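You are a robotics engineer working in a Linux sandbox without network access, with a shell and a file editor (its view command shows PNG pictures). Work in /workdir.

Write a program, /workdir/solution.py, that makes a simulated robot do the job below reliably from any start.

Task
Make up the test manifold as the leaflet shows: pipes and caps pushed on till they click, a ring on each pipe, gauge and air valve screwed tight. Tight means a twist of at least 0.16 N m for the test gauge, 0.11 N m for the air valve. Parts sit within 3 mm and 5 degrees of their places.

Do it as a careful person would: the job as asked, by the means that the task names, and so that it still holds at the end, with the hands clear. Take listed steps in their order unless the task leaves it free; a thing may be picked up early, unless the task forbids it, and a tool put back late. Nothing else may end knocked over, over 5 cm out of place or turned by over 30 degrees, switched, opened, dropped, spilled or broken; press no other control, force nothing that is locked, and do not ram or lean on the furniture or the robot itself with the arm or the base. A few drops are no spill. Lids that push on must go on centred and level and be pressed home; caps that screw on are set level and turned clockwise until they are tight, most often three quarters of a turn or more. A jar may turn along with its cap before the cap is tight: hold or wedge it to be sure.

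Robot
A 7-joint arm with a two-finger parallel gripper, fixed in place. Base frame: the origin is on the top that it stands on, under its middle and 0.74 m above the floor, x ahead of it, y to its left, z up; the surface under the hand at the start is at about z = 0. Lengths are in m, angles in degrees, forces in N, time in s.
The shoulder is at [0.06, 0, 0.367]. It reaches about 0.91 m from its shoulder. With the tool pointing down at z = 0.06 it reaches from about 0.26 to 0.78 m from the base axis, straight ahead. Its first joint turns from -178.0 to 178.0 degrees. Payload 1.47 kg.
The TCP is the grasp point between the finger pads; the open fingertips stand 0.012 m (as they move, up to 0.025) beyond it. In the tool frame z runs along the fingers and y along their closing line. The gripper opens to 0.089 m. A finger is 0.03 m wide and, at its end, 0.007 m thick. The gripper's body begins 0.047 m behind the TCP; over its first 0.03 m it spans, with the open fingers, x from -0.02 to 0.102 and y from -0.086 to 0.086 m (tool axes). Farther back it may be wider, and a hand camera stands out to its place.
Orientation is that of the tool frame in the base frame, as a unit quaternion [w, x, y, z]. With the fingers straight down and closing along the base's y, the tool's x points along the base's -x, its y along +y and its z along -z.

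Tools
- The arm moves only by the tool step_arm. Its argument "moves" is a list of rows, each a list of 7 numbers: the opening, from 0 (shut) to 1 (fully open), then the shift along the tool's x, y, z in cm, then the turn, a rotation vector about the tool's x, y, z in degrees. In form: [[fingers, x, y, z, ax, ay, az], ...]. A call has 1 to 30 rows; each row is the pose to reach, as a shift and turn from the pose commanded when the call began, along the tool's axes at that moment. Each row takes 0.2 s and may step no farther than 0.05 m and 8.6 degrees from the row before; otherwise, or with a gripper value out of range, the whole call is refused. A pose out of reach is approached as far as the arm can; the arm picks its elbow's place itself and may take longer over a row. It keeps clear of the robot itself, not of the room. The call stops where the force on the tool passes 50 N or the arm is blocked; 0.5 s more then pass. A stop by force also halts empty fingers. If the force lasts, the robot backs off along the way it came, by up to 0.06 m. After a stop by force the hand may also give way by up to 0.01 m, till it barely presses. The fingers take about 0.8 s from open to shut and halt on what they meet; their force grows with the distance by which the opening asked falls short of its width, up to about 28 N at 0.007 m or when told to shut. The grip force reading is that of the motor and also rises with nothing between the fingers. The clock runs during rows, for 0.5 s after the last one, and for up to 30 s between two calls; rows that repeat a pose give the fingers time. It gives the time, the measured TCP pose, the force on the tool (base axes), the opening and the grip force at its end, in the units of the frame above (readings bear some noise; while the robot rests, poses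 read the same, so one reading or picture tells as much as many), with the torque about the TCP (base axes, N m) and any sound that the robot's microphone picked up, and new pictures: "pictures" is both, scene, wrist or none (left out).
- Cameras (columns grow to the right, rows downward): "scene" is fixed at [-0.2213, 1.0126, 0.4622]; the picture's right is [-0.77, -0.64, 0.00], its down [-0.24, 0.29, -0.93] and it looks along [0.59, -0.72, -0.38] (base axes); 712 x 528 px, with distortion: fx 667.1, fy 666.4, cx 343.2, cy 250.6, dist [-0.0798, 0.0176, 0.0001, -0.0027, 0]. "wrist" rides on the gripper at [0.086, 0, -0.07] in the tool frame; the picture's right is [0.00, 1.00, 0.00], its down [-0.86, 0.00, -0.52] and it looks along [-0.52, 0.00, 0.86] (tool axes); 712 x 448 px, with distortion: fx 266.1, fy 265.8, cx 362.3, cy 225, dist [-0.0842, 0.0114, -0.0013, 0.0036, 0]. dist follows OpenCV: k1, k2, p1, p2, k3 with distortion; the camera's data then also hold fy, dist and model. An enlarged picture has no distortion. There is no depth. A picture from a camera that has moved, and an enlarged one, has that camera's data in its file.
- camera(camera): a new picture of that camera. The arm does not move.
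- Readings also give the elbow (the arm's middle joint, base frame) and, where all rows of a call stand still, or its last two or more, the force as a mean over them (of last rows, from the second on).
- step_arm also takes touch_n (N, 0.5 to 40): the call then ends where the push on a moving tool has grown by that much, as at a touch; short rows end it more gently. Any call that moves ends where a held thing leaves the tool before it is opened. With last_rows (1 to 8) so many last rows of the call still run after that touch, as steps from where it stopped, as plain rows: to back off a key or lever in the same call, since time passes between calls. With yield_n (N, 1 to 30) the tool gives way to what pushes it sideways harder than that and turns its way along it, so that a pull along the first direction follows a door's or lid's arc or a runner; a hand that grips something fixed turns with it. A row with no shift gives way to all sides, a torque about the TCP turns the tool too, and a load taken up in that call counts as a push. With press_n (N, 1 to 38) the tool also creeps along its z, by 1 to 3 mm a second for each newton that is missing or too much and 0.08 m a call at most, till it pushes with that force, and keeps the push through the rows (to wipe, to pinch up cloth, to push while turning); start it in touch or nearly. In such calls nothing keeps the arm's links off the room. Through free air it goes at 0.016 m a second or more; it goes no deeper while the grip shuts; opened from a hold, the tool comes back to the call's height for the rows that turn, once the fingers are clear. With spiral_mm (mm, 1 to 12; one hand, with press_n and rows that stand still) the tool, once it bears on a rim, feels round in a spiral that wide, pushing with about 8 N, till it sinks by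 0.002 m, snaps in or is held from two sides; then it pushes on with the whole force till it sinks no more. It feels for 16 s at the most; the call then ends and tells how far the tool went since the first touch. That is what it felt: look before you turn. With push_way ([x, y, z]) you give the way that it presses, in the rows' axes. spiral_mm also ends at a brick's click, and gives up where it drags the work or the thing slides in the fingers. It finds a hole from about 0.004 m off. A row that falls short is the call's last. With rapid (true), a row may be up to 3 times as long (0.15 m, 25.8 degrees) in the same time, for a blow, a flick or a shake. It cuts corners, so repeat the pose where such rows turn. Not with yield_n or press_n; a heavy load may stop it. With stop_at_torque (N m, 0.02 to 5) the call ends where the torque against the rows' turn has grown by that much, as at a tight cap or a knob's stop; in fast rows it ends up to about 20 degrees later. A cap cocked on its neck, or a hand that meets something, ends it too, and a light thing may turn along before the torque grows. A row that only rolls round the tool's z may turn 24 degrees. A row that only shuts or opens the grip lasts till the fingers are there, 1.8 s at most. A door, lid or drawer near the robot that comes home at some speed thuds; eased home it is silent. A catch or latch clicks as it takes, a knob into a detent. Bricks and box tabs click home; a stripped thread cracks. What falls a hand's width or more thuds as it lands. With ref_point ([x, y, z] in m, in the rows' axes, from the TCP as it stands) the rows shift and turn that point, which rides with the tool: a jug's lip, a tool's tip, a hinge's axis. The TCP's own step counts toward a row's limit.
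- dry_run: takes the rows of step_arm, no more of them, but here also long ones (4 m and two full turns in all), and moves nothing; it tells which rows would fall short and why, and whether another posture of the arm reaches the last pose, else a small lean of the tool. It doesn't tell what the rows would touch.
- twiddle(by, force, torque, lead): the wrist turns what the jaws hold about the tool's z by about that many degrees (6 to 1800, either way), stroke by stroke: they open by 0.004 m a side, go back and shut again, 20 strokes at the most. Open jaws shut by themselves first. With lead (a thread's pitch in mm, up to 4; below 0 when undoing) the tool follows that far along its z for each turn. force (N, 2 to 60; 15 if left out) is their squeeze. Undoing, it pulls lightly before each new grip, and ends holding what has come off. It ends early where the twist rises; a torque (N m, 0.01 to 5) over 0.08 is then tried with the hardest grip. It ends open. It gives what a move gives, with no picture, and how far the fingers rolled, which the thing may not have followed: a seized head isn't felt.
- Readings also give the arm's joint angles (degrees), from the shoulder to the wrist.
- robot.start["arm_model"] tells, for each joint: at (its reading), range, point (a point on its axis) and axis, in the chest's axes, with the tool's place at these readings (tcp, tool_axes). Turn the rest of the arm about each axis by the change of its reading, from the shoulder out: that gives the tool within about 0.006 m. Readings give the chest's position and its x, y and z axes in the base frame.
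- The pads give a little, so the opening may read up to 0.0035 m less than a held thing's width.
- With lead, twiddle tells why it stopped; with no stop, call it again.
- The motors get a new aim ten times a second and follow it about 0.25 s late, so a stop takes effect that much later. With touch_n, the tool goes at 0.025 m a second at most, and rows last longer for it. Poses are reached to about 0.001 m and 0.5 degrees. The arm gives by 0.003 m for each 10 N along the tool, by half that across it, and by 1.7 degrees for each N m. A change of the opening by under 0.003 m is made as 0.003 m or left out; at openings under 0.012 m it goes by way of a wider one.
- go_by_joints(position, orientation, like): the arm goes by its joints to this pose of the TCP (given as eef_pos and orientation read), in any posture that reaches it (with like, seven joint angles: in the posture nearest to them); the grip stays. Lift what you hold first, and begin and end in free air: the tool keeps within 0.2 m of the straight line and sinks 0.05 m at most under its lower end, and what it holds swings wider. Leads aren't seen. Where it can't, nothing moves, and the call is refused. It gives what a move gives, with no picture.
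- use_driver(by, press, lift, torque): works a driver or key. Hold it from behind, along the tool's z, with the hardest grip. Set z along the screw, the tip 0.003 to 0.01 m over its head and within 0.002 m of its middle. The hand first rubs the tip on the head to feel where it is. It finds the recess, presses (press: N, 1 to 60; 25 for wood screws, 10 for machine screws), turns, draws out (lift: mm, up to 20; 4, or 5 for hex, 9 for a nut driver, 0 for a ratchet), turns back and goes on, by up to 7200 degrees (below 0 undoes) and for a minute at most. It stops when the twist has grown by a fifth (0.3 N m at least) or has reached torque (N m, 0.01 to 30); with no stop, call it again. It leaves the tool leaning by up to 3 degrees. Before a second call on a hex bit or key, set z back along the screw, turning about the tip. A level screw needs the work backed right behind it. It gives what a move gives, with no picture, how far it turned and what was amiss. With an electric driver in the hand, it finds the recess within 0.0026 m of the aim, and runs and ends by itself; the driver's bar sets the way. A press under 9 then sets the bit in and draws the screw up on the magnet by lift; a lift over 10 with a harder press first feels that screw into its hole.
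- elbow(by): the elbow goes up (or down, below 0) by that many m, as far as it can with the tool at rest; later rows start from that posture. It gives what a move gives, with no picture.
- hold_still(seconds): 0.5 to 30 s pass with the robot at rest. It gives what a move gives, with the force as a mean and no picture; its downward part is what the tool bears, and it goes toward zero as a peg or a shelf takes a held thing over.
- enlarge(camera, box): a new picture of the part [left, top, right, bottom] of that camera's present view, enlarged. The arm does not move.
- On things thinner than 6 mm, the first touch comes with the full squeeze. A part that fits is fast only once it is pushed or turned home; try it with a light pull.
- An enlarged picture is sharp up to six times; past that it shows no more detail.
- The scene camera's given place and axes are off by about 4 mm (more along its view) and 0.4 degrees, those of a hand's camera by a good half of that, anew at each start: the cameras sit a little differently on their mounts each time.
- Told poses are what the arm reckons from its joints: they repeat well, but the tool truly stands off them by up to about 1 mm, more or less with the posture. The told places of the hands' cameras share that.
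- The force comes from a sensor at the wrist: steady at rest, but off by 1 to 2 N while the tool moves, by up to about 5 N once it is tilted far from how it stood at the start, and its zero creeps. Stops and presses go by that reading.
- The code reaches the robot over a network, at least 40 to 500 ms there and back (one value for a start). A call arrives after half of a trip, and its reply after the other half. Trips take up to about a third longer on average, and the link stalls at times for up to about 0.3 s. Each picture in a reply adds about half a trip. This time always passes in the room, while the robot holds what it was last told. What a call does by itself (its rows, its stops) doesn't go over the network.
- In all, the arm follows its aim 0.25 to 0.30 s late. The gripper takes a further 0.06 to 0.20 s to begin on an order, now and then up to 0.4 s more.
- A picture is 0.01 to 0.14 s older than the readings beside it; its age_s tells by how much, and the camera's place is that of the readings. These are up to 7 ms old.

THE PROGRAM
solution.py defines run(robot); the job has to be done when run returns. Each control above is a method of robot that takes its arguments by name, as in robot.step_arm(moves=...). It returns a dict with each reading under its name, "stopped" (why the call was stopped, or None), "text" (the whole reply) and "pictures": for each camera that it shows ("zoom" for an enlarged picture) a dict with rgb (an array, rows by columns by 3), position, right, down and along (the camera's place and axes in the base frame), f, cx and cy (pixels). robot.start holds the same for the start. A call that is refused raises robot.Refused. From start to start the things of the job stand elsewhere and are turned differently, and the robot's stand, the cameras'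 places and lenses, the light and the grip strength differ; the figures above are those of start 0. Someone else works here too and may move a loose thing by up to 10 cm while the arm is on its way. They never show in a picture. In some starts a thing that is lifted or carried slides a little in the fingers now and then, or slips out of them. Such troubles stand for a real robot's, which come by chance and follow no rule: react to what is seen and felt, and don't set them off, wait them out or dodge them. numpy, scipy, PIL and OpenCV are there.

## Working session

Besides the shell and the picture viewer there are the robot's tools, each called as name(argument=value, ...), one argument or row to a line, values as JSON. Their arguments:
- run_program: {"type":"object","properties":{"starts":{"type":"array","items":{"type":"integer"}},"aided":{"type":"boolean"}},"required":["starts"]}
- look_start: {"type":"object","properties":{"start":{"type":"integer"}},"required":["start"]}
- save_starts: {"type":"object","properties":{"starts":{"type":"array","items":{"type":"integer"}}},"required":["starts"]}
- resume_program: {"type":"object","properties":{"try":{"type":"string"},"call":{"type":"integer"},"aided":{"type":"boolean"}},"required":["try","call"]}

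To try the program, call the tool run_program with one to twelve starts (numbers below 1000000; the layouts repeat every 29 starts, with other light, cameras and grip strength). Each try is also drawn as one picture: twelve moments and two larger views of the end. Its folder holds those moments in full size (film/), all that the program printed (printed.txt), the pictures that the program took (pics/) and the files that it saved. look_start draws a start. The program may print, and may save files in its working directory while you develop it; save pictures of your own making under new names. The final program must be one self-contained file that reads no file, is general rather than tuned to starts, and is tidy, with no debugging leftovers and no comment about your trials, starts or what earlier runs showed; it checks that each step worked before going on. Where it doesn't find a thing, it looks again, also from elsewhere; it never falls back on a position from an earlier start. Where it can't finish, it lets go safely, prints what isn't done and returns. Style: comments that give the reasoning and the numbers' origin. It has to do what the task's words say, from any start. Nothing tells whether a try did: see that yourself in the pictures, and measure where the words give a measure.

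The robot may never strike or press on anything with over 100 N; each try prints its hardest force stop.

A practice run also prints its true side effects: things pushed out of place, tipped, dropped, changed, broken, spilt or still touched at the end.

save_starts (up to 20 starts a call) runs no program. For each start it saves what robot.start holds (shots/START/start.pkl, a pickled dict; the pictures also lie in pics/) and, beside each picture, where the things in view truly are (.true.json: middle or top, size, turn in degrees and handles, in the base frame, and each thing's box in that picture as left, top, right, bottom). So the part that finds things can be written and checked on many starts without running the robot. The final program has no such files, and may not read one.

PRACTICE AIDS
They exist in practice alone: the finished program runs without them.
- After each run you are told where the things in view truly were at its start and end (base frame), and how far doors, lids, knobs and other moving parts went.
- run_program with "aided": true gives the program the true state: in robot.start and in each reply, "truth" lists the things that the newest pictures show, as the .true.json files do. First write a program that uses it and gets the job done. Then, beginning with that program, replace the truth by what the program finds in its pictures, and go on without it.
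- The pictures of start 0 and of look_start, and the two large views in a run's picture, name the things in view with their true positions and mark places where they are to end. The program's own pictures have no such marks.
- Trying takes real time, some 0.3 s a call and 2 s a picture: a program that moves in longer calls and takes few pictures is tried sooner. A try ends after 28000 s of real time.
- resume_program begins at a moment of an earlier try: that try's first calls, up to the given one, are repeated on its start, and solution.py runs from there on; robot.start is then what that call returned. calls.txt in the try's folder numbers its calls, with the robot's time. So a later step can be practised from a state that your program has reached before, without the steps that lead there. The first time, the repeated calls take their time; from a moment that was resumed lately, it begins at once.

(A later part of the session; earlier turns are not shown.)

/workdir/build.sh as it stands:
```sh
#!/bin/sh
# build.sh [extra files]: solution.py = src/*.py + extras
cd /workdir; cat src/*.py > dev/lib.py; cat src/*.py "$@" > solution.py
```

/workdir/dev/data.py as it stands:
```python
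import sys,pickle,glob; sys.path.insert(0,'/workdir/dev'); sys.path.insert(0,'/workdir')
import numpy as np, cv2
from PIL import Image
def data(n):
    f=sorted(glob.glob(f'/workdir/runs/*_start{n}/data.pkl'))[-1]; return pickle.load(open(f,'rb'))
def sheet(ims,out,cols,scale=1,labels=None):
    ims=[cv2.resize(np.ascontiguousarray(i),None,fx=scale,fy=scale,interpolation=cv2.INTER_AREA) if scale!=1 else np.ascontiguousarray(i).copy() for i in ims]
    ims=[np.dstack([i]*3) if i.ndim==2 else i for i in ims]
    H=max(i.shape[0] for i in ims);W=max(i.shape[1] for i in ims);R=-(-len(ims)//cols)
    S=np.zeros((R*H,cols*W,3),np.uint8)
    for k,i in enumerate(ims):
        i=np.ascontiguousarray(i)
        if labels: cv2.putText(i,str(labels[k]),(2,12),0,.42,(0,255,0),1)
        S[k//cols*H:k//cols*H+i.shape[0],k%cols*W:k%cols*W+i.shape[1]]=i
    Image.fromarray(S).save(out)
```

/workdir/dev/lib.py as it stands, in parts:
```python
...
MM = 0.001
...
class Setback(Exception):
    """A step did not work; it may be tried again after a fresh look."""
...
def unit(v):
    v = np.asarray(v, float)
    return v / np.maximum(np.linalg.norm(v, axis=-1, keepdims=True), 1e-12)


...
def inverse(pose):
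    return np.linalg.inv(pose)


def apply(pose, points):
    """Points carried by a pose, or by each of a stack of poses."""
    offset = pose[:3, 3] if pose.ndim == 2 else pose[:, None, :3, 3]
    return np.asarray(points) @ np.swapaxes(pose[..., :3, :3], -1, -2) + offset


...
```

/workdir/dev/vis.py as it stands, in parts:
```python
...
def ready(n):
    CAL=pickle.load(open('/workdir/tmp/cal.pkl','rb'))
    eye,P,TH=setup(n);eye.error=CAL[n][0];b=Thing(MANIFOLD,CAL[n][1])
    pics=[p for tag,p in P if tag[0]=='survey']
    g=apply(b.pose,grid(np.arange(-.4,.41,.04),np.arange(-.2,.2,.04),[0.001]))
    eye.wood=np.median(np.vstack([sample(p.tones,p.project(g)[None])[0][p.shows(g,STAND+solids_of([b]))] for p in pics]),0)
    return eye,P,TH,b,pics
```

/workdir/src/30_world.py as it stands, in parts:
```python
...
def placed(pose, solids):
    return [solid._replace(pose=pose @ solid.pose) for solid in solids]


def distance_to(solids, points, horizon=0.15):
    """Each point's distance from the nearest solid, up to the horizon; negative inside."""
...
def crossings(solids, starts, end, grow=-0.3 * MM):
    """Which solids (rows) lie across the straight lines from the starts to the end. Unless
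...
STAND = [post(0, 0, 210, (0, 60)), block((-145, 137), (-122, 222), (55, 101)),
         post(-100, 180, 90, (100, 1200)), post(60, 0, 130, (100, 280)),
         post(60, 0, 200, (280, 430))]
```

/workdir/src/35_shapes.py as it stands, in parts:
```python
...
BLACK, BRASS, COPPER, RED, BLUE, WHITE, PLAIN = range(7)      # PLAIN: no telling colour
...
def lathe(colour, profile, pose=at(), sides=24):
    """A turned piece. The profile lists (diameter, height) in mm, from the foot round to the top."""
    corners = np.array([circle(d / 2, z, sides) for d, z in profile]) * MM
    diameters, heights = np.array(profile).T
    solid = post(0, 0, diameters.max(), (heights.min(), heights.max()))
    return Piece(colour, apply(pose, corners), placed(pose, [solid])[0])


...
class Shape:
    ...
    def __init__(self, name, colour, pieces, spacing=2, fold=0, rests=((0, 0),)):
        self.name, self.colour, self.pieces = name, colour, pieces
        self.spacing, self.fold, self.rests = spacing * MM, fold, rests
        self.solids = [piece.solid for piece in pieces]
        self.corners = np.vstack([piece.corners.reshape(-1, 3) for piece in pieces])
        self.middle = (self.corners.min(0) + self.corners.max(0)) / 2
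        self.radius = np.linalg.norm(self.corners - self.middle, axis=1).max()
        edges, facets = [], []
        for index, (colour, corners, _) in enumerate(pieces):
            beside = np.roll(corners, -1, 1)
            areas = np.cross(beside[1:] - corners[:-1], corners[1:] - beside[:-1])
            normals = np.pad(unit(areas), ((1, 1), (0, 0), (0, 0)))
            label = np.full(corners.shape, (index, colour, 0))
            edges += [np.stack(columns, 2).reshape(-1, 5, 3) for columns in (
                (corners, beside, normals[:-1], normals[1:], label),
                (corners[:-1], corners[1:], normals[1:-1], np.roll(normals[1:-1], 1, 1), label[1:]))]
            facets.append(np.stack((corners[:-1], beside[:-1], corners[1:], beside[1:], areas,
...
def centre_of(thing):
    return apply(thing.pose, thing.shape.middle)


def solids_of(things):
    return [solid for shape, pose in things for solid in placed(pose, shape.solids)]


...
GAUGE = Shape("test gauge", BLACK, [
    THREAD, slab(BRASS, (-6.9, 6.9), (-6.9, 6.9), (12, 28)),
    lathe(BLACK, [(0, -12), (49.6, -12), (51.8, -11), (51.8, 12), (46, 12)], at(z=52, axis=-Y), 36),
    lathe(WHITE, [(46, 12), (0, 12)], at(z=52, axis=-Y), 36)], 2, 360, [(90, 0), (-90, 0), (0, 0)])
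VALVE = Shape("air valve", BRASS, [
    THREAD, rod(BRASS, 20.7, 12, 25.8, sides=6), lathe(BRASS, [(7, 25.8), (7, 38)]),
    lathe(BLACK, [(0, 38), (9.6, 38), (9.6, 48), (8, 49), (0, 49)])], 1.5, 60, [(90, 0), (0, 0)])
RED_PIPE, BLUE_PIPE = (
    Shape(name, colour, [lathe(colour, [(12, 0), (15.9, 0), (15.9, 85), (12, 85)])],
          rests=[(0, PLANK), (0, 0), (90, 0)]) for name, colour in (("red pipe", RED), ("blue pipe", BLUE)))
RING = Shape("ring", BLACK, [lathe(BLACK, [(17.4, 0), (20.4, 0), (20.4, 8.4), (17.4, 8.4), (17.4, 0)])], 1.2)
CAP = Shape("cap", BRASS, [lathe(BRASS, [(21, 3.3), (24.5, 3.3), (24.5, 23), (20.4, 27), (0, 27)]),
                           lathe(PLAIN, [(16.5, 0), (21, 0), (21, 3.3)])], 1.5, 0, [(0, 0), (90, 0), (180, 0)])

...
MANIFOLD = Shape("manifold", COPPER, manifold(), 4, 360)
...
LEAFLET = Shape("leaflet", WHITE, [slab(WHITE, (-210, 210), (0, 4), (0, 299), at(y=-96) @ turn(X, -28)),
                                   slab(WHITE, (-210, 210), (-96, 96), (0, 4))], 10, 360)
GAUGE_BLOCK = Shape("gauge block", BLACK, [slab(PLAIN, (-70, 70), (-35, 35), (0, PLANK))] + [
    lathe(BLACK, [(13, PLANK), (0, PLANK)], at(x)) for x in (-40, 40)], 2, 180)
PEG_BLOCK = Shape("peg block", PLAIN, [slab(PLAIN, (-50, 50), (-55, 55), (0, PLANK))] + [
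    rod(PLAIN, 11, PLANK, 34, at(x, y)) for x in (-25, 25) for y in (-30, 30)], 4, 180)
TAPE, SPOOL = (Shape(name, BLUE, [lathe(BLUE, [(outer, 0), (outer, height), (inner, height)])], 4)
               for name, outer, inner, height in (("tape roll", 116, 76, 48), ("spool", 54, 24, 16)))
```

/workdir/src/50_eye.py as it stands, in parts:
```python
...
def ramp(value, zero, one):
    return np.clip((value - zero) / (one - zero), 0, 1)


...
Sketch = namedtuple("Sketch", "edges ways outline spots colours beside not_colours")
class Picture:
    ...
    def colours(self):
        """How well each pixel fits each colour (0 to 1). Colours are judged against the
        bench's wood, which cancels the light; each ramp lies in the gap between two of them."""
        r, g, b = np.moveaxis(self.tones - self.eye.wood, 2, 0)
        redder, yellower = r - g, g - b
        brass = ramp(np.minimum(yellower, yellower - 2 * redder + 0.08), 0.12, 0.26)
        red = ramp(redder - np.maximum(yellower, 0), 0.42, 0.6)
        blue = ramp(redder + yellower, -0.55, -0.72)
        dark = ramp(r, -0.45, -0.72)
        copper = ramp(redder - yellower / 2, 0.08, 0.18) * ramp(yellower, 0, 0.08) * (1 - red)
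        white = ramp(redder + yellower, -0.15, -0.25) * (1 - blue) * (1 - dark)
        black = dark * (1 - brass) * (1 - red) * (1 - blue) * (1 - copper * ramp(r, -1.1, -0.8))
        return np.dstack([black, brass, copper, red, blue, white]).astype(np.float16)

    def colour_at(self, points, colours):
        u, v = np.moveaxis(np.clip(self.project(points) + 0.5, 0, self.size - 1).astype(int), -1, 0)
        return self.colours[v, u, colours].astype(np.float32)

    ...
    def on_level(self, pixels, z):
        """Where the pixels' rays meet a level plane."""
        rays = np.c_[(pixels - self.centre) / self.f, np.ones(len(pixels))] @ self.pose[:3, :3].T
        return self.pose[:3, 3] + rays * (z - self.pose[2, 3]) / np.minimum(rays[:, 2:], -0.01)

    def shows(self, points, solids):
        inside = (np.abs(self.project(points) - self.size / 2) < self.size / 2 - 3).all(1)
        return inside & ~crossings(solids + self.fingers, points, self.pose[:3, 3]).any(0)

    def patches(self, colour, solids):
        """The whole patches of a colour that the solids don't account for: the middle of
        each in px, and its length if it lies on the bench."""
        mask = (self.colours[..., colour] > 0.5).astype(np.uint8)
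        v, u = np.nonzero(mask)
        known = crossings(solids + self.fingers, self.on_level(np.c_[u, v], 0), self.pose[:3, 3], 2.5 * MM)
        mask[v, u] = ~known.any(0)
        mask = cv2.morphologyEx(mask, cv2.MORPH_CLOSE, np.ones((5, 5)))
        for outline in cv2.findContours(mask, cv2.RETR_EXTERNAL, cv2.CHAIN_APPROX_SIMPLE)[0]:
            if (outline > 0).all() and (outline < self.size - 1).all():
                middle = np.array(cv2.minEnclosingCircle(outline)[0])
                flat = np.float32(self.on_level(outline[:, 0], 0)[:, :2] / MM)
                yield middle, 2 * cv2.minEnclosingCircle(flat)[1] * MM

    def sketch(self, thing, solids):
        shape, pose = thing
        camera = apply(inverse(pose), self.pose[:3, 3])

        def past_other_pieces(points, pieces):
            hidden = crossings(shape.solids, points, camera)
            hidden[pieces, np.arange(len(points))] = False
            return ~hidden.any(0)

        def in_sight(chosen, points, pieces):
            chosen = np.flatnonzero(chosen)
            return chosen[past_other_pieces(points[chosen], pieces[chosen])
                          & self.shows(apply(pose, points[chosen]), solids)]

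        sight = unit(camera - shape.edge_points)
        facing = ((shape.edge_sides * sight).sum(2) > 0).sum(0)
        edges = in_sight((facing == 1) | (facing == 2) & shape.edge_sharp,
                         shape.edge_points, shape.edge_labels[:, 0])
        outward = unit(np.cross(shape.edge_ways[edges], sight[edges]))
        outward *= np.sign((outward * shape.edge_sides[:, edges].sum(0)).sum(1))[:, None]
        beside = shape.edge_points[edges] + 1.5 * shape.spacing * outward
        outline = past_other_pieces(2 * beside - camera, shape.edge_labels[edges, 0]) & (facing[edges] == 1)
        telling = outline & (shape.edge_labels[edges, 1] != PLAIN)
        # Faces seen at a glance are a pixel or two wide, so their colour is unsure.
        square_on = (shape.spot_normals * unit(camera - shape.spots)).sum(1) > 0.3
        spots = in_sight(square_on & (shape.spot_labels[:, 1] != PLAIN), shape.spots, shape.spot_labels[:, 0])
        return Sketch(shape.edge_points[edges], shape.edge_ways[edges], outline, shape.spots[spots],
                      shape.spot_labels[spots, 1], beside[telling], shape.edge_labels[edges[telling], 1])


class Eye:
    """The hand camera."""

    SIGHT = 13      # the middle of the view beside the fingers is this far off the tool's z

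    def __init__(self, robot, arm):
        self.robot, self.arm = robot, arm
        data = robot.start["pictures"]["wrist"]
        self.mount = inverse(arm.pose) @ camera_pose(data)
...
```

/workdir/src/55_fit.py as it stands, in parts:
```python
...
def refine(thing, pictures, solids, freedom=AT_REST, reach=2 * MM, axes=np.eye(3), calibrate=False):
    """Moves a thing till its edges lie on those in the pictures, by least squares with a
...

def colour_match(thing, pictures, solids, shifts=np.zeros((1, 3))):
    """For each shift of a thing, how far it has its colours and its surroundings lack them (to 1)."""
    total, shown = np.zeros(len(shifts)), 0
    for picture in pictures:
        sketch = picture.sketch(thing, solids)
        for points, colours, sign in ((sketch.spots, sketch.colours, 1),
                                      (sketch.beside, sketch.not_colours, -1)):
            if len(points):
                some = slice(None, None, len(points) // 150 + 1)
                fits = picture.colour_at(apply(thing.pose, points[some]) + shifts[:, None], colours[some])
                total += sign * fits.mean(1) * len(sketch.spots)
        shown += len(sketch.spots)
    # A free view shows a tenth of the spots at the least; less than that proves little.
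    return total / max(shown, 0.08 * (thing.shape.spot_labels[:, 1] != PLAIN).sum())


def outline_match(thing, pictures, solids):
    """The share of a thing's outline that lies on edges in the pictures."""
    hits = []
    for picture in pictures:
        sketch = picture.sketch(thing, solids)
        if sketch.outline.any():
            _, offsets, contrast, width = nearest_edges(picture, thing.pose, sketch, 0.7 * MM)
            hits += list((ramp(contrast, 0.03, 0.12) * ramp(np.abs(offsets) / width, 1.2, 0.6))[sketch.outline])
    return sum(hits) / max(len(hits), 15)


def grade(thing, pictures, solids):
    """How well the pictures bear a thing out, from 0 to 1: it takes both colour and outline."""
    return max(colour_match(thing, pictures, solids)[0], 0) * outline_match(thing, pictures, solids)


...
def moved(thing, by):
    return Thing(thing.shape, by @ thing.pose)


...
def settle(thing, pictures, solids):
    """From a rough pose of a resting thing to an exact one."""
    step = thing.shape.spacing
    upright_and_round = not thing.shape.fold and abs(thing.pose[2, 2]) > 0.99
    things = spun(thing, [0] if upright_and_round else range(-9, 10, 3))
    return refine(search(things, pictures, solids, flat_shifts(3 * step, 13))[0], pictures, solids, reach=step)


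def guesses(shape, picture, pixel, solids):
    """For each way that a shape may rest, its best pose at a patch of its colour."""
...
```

View /workdir/tmp/m.png

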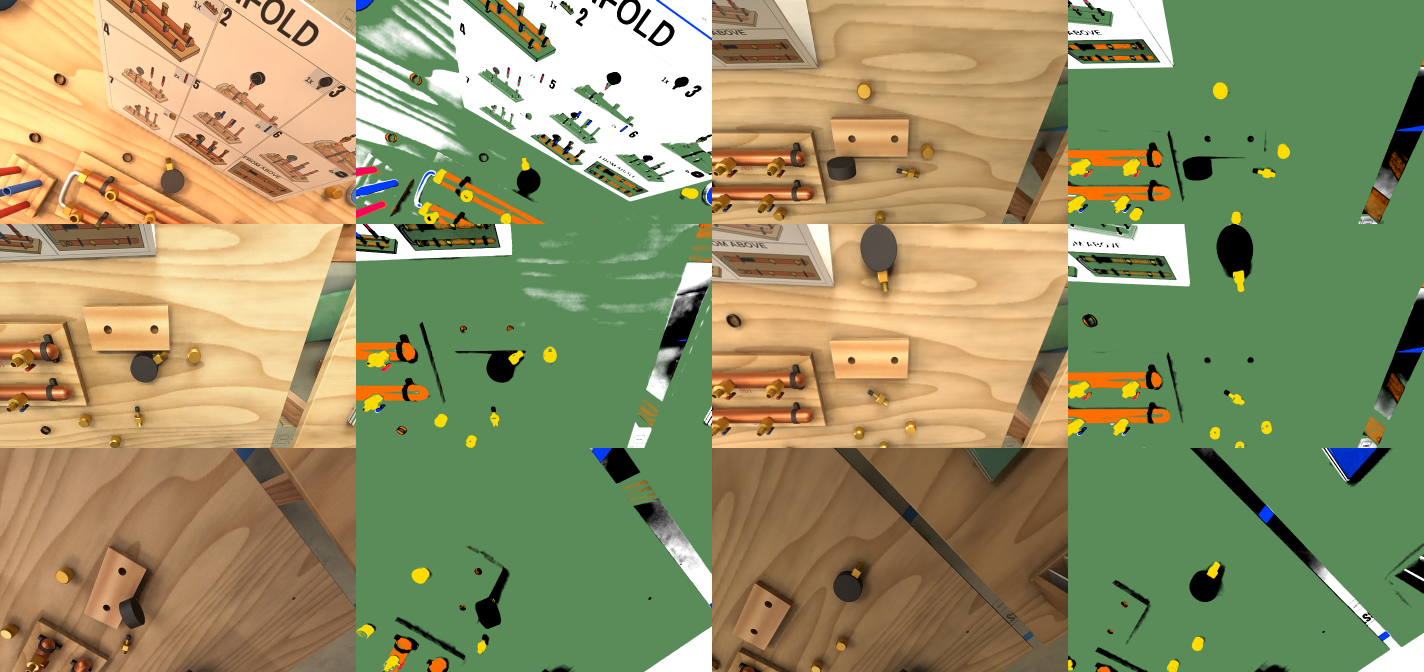

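```bash
cd /workdir && python3 - <<'EOF'
s=open('src/50_eye.py').read()
s=s.replace('''        white = ramp(redder + yellower, -0.15, -0.25) * (1 - blue) * (1 - dark)
        black = dark * (1 - brass) * (1 - red) * (1 - blue) * (1 - copper * ramp(r, -1.1, -0.8))
''','''        grey = ramp(redder + yellower, -0.15, -0.25) * ramp(redder - yellower, -0.02, 0.04)
        white = grey * (1 - blue) * (1 - dark)
        black = dark * (1 - brass) * (1 - red) * (1 - blue)
''')
a=s.index('    def patches');b=s.index('    def sketch')
s=s[:a]+'''    def patches(self, shape, solids):
        """The pixels amid patches of a shape's colour and width that the solids don't
        account for, the clearest first."""
        distance = np.linalg.norm(self.on_level(self.size[None] / 2, 0.01) - self.pose[:3, 3])
        step = max(1, int(shape.width * self.f / distance / 8))       # so a patch is 8 cells wide
        columns, rows = self.size // step
        cells = self.colours[:rows * step, :columns * step, shape.colour].astype(np.float32)
        cells = cells.reshape(rows, step, columns, step).mean((1, 3))
        v, u = np.nonzero(cells > 0.05)
        below = self.on_level((np.c_[u, v] + 0.5) * step, 0)
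        cells[v, u] *= ~crossings(solids + self.fingers, below, self.pose[:3, 3], 2.5 * MM).any(0)
        peaks = cv2.GaussianBlur(cells, (0, 0), 3) - cv2.GaussianBlur(cells, (0, 0), 8)
        v, u = np.nonzero((peaks == cv2.dilate(peaks, np.ones((7, 7)))) & (peaks > 0.1))
        return (np.c_[u, v][np.argsort(-peaks[v, u])] + 0.5) * step

'''+s[b:]
a=s.index('        # Faces seen at a glance');b=s.index('class Eye')
s=s[:a]+'''        # Faces seen at a glance are a pixel or two wide, so their colour is unsure.
        square_on = (shape.spot_normals * unit(camera - shape.spots)).sum(1) > 0.3
        spots = in_sight(square_on, shape.spots, shape.spot_labels[:, 0])
        return Sketch(shape.edge_points[edges], shape.edge_ways[edges], outline, shape.spots[spots],
                      shape.spot_labels[spots, 1], beside[telling], shape.edge_labels[edges[telling], 1])


'''+s[b:]
open('src/50_eye.py','w').write(s)

s=open('src/35_shapes.py').read()
s=s.replace("lathe(WHITE, [(46, 12)","lathe(PLAIN, [(46, 12)")
s=s.replace('''        edges, facets = [], []
''','''        self.width = max(2 * piece.solid.half[:2].min() for piece in pieces if piece.colour == colour)
        edges, facets = [], []
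''')
s=s.replace("lathe(PLAIN, [(16.5, 0), (21, 0), (21, 3.3)])","lathe(PLAIN, [(0, 0), (21, 0), (21, 3.3)])")
open('src/35_shapes.py','w').write(s)

s=open('src/55_fit.py').read()
a=s.index('def colour_match');b=s.index('def outline_match')
s=s[:a]+'''def colour_match(thing, pictures, solids, shifts=np.zeros((1, 3))):
    """For each shift of a thing, how far it has its colours while its plain faces and its
    surroundings lack them (1 at best). Small pieces count for more than their share."""
    shape, pose = thing
    total, shown, weight = np.zeros(len(shifts)), 0, 1e-9

    def fit(picture, points, colours):
        if not len(points):
            return 0
        some = slice(None, None, len(points) // 100 + 1)
        return picture.colour_at(apply(pose, points[some]) + shifts[:, None],
                                 np.broadcast_to(colours, len(points))[some]).mean(1)

    for picture in pictures:
        sketch = picture.sketch(thing, solids)
        counts = np.bincount(sketch.colours, minlength=PLAIN + 1)
        weights = np.sqrt(counts)
        for colour in np.flatnonzero(counts[:PLAIN]):
            total += weights[colour] * fit(picture, sketch.spots[sketch.colours == colour], colour)
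        total -= weights[:PLAIN].sum() * (fit(picture, sketch.beside, sketch.not_colours) + counts[PLAIN]
                                          / max(counts.sum(), 1)
                                          * fit(picture, sketch.spots[sketch.colours == PLAIN], shape.colour))
        shown, weight = shown + counts.sum(), weight + weights[:PLAIN].sum()
    # A free view shows a twelfth of the spots at the least; less than that proves little.
    return total / weight * min(1, 12 * shown / len(shape.spots))


'''+s[b:]
open('src/55_fit.py','w').write(s)
EOF
cat > src/60_bench.py <<'EOF'
# ---------------------------------------------------------------- what is where

KIT = {GAUGE: 1, VALVE: 1, RED_PIPE: 2, BLUE_PIPE: 2, RING: 4, CAP: 4}
# Large things are found first, since they hide small ones and have pieces that look like them.
TIERS = [[MANIFOLD], [LEAFLET], [GAUGE, TAPE, SPOOL, RED_PIPE, BLUE_PIPE], [CAP, VALVE], [RING, GAUGE_BLOCK]]
BELIEVED = 0.38      # true things grade over 0.45, knots, shadows and wrong shapes under 0.35


class Bench:
    """What is known of the things on the bench."""

    def __init__(self):
        self.loose = []         # things in the base frame, the manifold among them
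        self.fitted = []        # parts in the board's frame

    def all(self, *shapes):
        return [thing for thing in self.loose if thing.shape in shapes]

    @property
    def board(self):
        if not self.all(MANIFOLD):
            raise Setback("the manifold is not in sight")
        return self.all(MANIFOLD)[0].pose

    def things(self, but=None):
        fitted = [moved(part, board.pose) for board in self.all(MANIFOLD)
                  for part in self.fitted if part is not but]
        return [thing for thing in self.loose if thing is not but] + fitted

    def solids(self, but=None):
        return STAND + solids_of(self.things(but))

    def replace(self, old, *new):
        self.loose = [thing for thing in self.loose if thing is not old] + list(new)

    def in_reach(self, point):
        """The kit is laid out round the board; farther off come the floor and the next bench."""
        return all((np.abs(apply(inverse(board.pose), point)[:2]) < (0.6, 0.42)).all()
                   for board in self.all(MANIFOLD))

    def candidates(self, shapes, pictures):
        """Things of these shapes that would account for unexplained patches, with their grades."""
        solids, found = self.solids(), []
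        for picture, shape in itertools.product(pictures, shapes):
            coloured = [solid for thing in self.things() for piece in thing.shape.pieces
                        if piece.colour != PLAIN for solid in placed(thing.pose, [piece.solid])]
            for pixel in picture.patches(shape, STAND + coloured):
                below = picture.on_level(pixel[None], 0)
                sure = solids_of([thing for mark, thing in found if mark > 0.5 and thing.shape is shape])
                if not self.in_reach(below[0]) or crossings(sure, below, picture.pose[:3, 3], 2 * MM).any():
                    continue
                for thing in guesses(shape, picture, pixel, solids):
                    views = [p for p in pictures if p is picture or share_shown(thing, p, solids) > 0.3]
                    thing = settle(thing, views, solids)
                    found.append((grade(thing, views, solids), thing))
        return sorted(found, key=lambda pair: -pair[0])

    def update(self, pictures, tiers=TIERS):
        """Corrects or forgets the things that the pictures should show, and adds missing ones."""
        for shapes in tiers:
            for thing in self.all(*shapes):
                solids = self.solids(thing)
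                shares = [share_shown(thing, picture, solids) for picture in pictures]
                if max(shares) > 0.7:
                    views = [picture for picture, share in zip(pictures, shares) if share > 0.3]
                    better = refine(thing, views, solids)
                    self.replace(thing, *[better] * int(grade(better, views, solids) > BELIEVED))
            missing = [shape for shape in shapes
                       if sum(thing.shape is shape for thing in self.things()) < KIT.get(shape, 1)]
            for mark, thing in self.candidates(missing, pictures):
                overlap = distance_to(self.solids(), apply(thing.pose, thing.shape.spots[:200])) < MM
                if mark > BELIEVED and overlap.mean() < 0.2 and (thing.shape in KIT or not self.all(thing.shape)):
                    self.loose.append(thing)


EOF
cat >> src/55_fit.py <<'EOF'
def share_shown(thing, picture, solids):
    return picture.shows(apply(thing.pose, thing.shape.spots[:60]), solids).mean()


EOF
./build.sh; cat > tmp/t7.py <<'EOF'
import sys; sys.path.insert(0,'dev')
from vis import *
import time
for n in map(int,sys.argv[1:]):
    eye,P,TH,b,pics=ready(n);B=Bench();C=[];oc=B.candidates
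    def cand(s,p):
        t=time.time();r=oc(s,p);C.extend(r);T.append(round(time.time()-t));return r
    B.candidates=cand;T=[]
    B.update(pics);txt=[]
    for t in B.loose:
        sc=[m for m,x in C if x is t][0]
        d=min([np.linalg.norm(t.pose[:3,3]-o.pose[:3,3]) for o in TH if o.shape is t.shape]+[1])*1000
        txt.append(f"{t.shape.name[:4]} {sc:.2f}"+(f" OFF{d:.0f}" if d>5 and t.shape not in(TAPE,SPOOL) else ''))
    miss=[(o.shape.name,centre_of(o).round(2).tolist()) for o in TH if o.shape is not PEG_BLOCK and not any(k.shape is o.shape and np.linalg.norm(centre_of(k)-centre_of(o))<.01 for k in B.loose)]
    W=[(round(float(m),2),x.shape.name) for m,x in C if x.shape not in(TAPE,SPOOL) and not any(o.shape is x.shape and np.linalg.norm(x.pose[:3,3]-o.pose[:3,3])<.006 for o in TH)]
    print(n,T,', '.join(txt),'\n   MISS',miss,'WRONG',sorted(W)[::-1][:4])
EOF
(python3 tmp/t7.py 0 1 2 4 7 10 > tmp/a.txt 2>&1 & python3 tmp/t7.py 13 15 16 21 24 27 > tmp/b.txt 2>&1; wait; cat tmp/a.txt tmp/b.txt)
```

```text
Still running in the background as job /tmp/bash_jobs.1000/11bc05b26ea5 (pid 3060).
```

```bash
cd /workdir && kill -- -$(cat /tmp/bash_jobs.1000/11bc05b26ea5/pid); cat tmp/a.txt tmp/b.txt; export OMP_NUM_THREADS=1 OPENBLAS_NUM_THREADS=1; timeout 500 python3 -m cProfile -s tottime tmp/t7.py 0 | head -24 | cut -c1-400
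```

```text
13 [18, 2, 26, 8, 58] mani 0.72, leaf 0.53, tape 0.96, test 0.77, spoo 0.69, blue 0.67, blue 0.63, red  0.46, cap 0.93, cap 0.92, cap 0.91, cap 0.88, air  0.75, ring 0.70, ring 0.67, ring 0.63, ring 0.62, gaug 0.49 
   MISS [('red pipe', [0.44, 0.55, 0.06])] WRONG [(0.62, 'cap'), (0.55, 'cap'), (0.53, 'gauge block'), (0.5, 'cap')]
15 [14, 2, 33, 8, 53] mani 0.63, leaf 0.40 OFF6, blue 0.86, red  0.74, tape 0.74, red  0.74, test 0.70, blue 0.63, spoo 0.61, cap 0.92, cap 0.91, cap 0.91, cap 0.87, air  0.63, ring 0.64, ring 0.61, ring 0.53, gaug 0.49, ring 0.44 
   MISS [] WRONG [(0.62, 'ring'), (0.55, 'cap'), (0.54, 'cap'), (0.53, 'cap')]
16 [14, 1, 28, 8, 50] mani 0.67, leaf 0.54, tape 0.86, blue 0.70, test 0.69, red  0.59, spoo 0.57, cap 0.87, cap 0.86, cap 0.82, cap 0.76, air  0.73, ring 0.67, ring 0.64, ring 0.58, ring 0.55, gaug 0.49 
   MISS [('blue pipe', [0.39, 0.51, 0.06]), ('red pipe', [0.38, 0.47, 0.06])] WRONG [(0.5, 'cap'), (0.49, 'cap'), (0.47, 'cap'), (0.43, 'ring')]
21 [22, 2, 20, 7, 65] mani 0.75, leaf 0.55, blue 0.81 OFF20, red  0.78 OFF20, spoo 0.70, red  0.62, test 0.61, cap 0.90, cap 0.87, air  0.80, cap 0.79, cap 0.77, ring 0.64, ring 0.63, ring 0.57, ring 0.55, gaug 0.50 
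   MISS [('blue pipe', [0.37, 0.66, 0.06]), ('blue pipe', [0.42, 0.61, 0.06]), ('red pipe', [0.43, 0.66, 0.06])] WRONG [(0.81, 'blue pipe'), (0.78, 'red pipe'), (0.48, 'cap'), (0.46, 'cap')]
24 [13, 2, 22, 4, 48] mani 0.58, leaf 0.47, test 0.81, blue 0.71, red  0.69, red  0.69, blue 0.69, tape 0.63, cap 0.87, cap 0.85, cap 0.83, cap 0.79, air  0.59, ring 0.58, gaug 0.57, ring 0.53, ring 0.49, ring 0.49 
   MISS [] WRONG [(0.52, 'gauge block'), (0.43, 'cap'), (0.38, 'cap'), (0.38, 'cap')]
27 [8, 1, 14, 5, 46] mani 0.65, leaf 0.55 OFF12, blue 0.70, test 0.69, spoo 0.67, red  0.63, red  0.38 OFF24, cap 0.92 OFF20, cap 0.85, cap 0.80, cap 0.76, air  0.71, ring 0.51, gaug 0.47, ring 0.46, ring 0.46 
   MISS [('ring', [0.45, 0.49, 0.0]), ('blue pipe', [0.39, 0.56, 0.06]), ('red pipe', [0.39, 0.61, 0.06]), ('leaflet', [0.59, 0.3, 0.13])] WRONG [(0.92, 'cap'), (0.8, 'cap'), (0.55, 'leaflet'), (0.53, 'cap')]
0 [18, 2, 16, 9, 56] mani 0.71, leaf 0.42 OFF10, test 0.82, blue 0.72, spoo 0.66, red  0.60, cap 0.91, cap 0.90, cap 0.84, cap 0.83, air  0.79, ring 0.67, ring 0.56, ring 0.55, ring 0.54, gaug 0.46 
   MISS [('blue pipe', [0.43, 0.57, 0.06]), ('red pipe', [0.43, 0.62, 0.06]), ('leaflet', [0.62, 0.32, 0.13])] WRONG [(0.81, 'ring'), (0.56, 'cap'), (0.49, 'cap'), (0.48, 'cap')]
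         17498638 function calls (17475397 primitive calls) in 103.736 seconds

   Ordered by: internal time

   ncalls  tottime  percall  cumtime  percall filename:lineno(function)
  1115401   18.655    0.000   18.655    0.000 {method 'reduce' of 'numpy.ufunc' objects}
    67004   15.889    0.000   45.363    0.001 lib.py:289(crossings)
    77228   10.197    0.000   10.496    0.000 lib.py:738(project)
   200370    6.082    0.000    9.711    0.000 lib.py:299(<genexpr>)
    25588    5.427    0.000   19.498    0.001 lib.py:734(colour_at)
    33903    4.188    0.000   25.858    0.001 lib.py:901(fit)
   133580    3.424    0.000    3.424    0.000 {built-in method numpy._core._multiarray_umath.c_einsum}
   104769    2.950    0.000    2.950    0.000 _methods.py:98(_clip)
    12662    2.854    0.000   58.015    0.005 lib.py:766(sketch)
   102134    2.802    0.000    2.802    0.000 {method 'nonzero' of 'numpy.ndarray' objects}
   202641    2.249    0.000    6.124    0.000 _linalg.py:2623(norm)
   236894    1.864    0.000    1.864    0.000 {method 'astype' of 'numpy.ndarray' objects}
    11552    1.816    0.000    8.817    0.001 lib.py:843(nearest_edges)
   121134    1.259    0.000    1.578    0.000 lib.py:81(apply)
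   123555    1.191    0.000    4.414    0.000 lib.py:34(unit)
    25324    1.113    0.000   44.076    0.002 lib.py:775(in_sight)
    11563    1.019    0.000    1.019    0.000 {remap}
```

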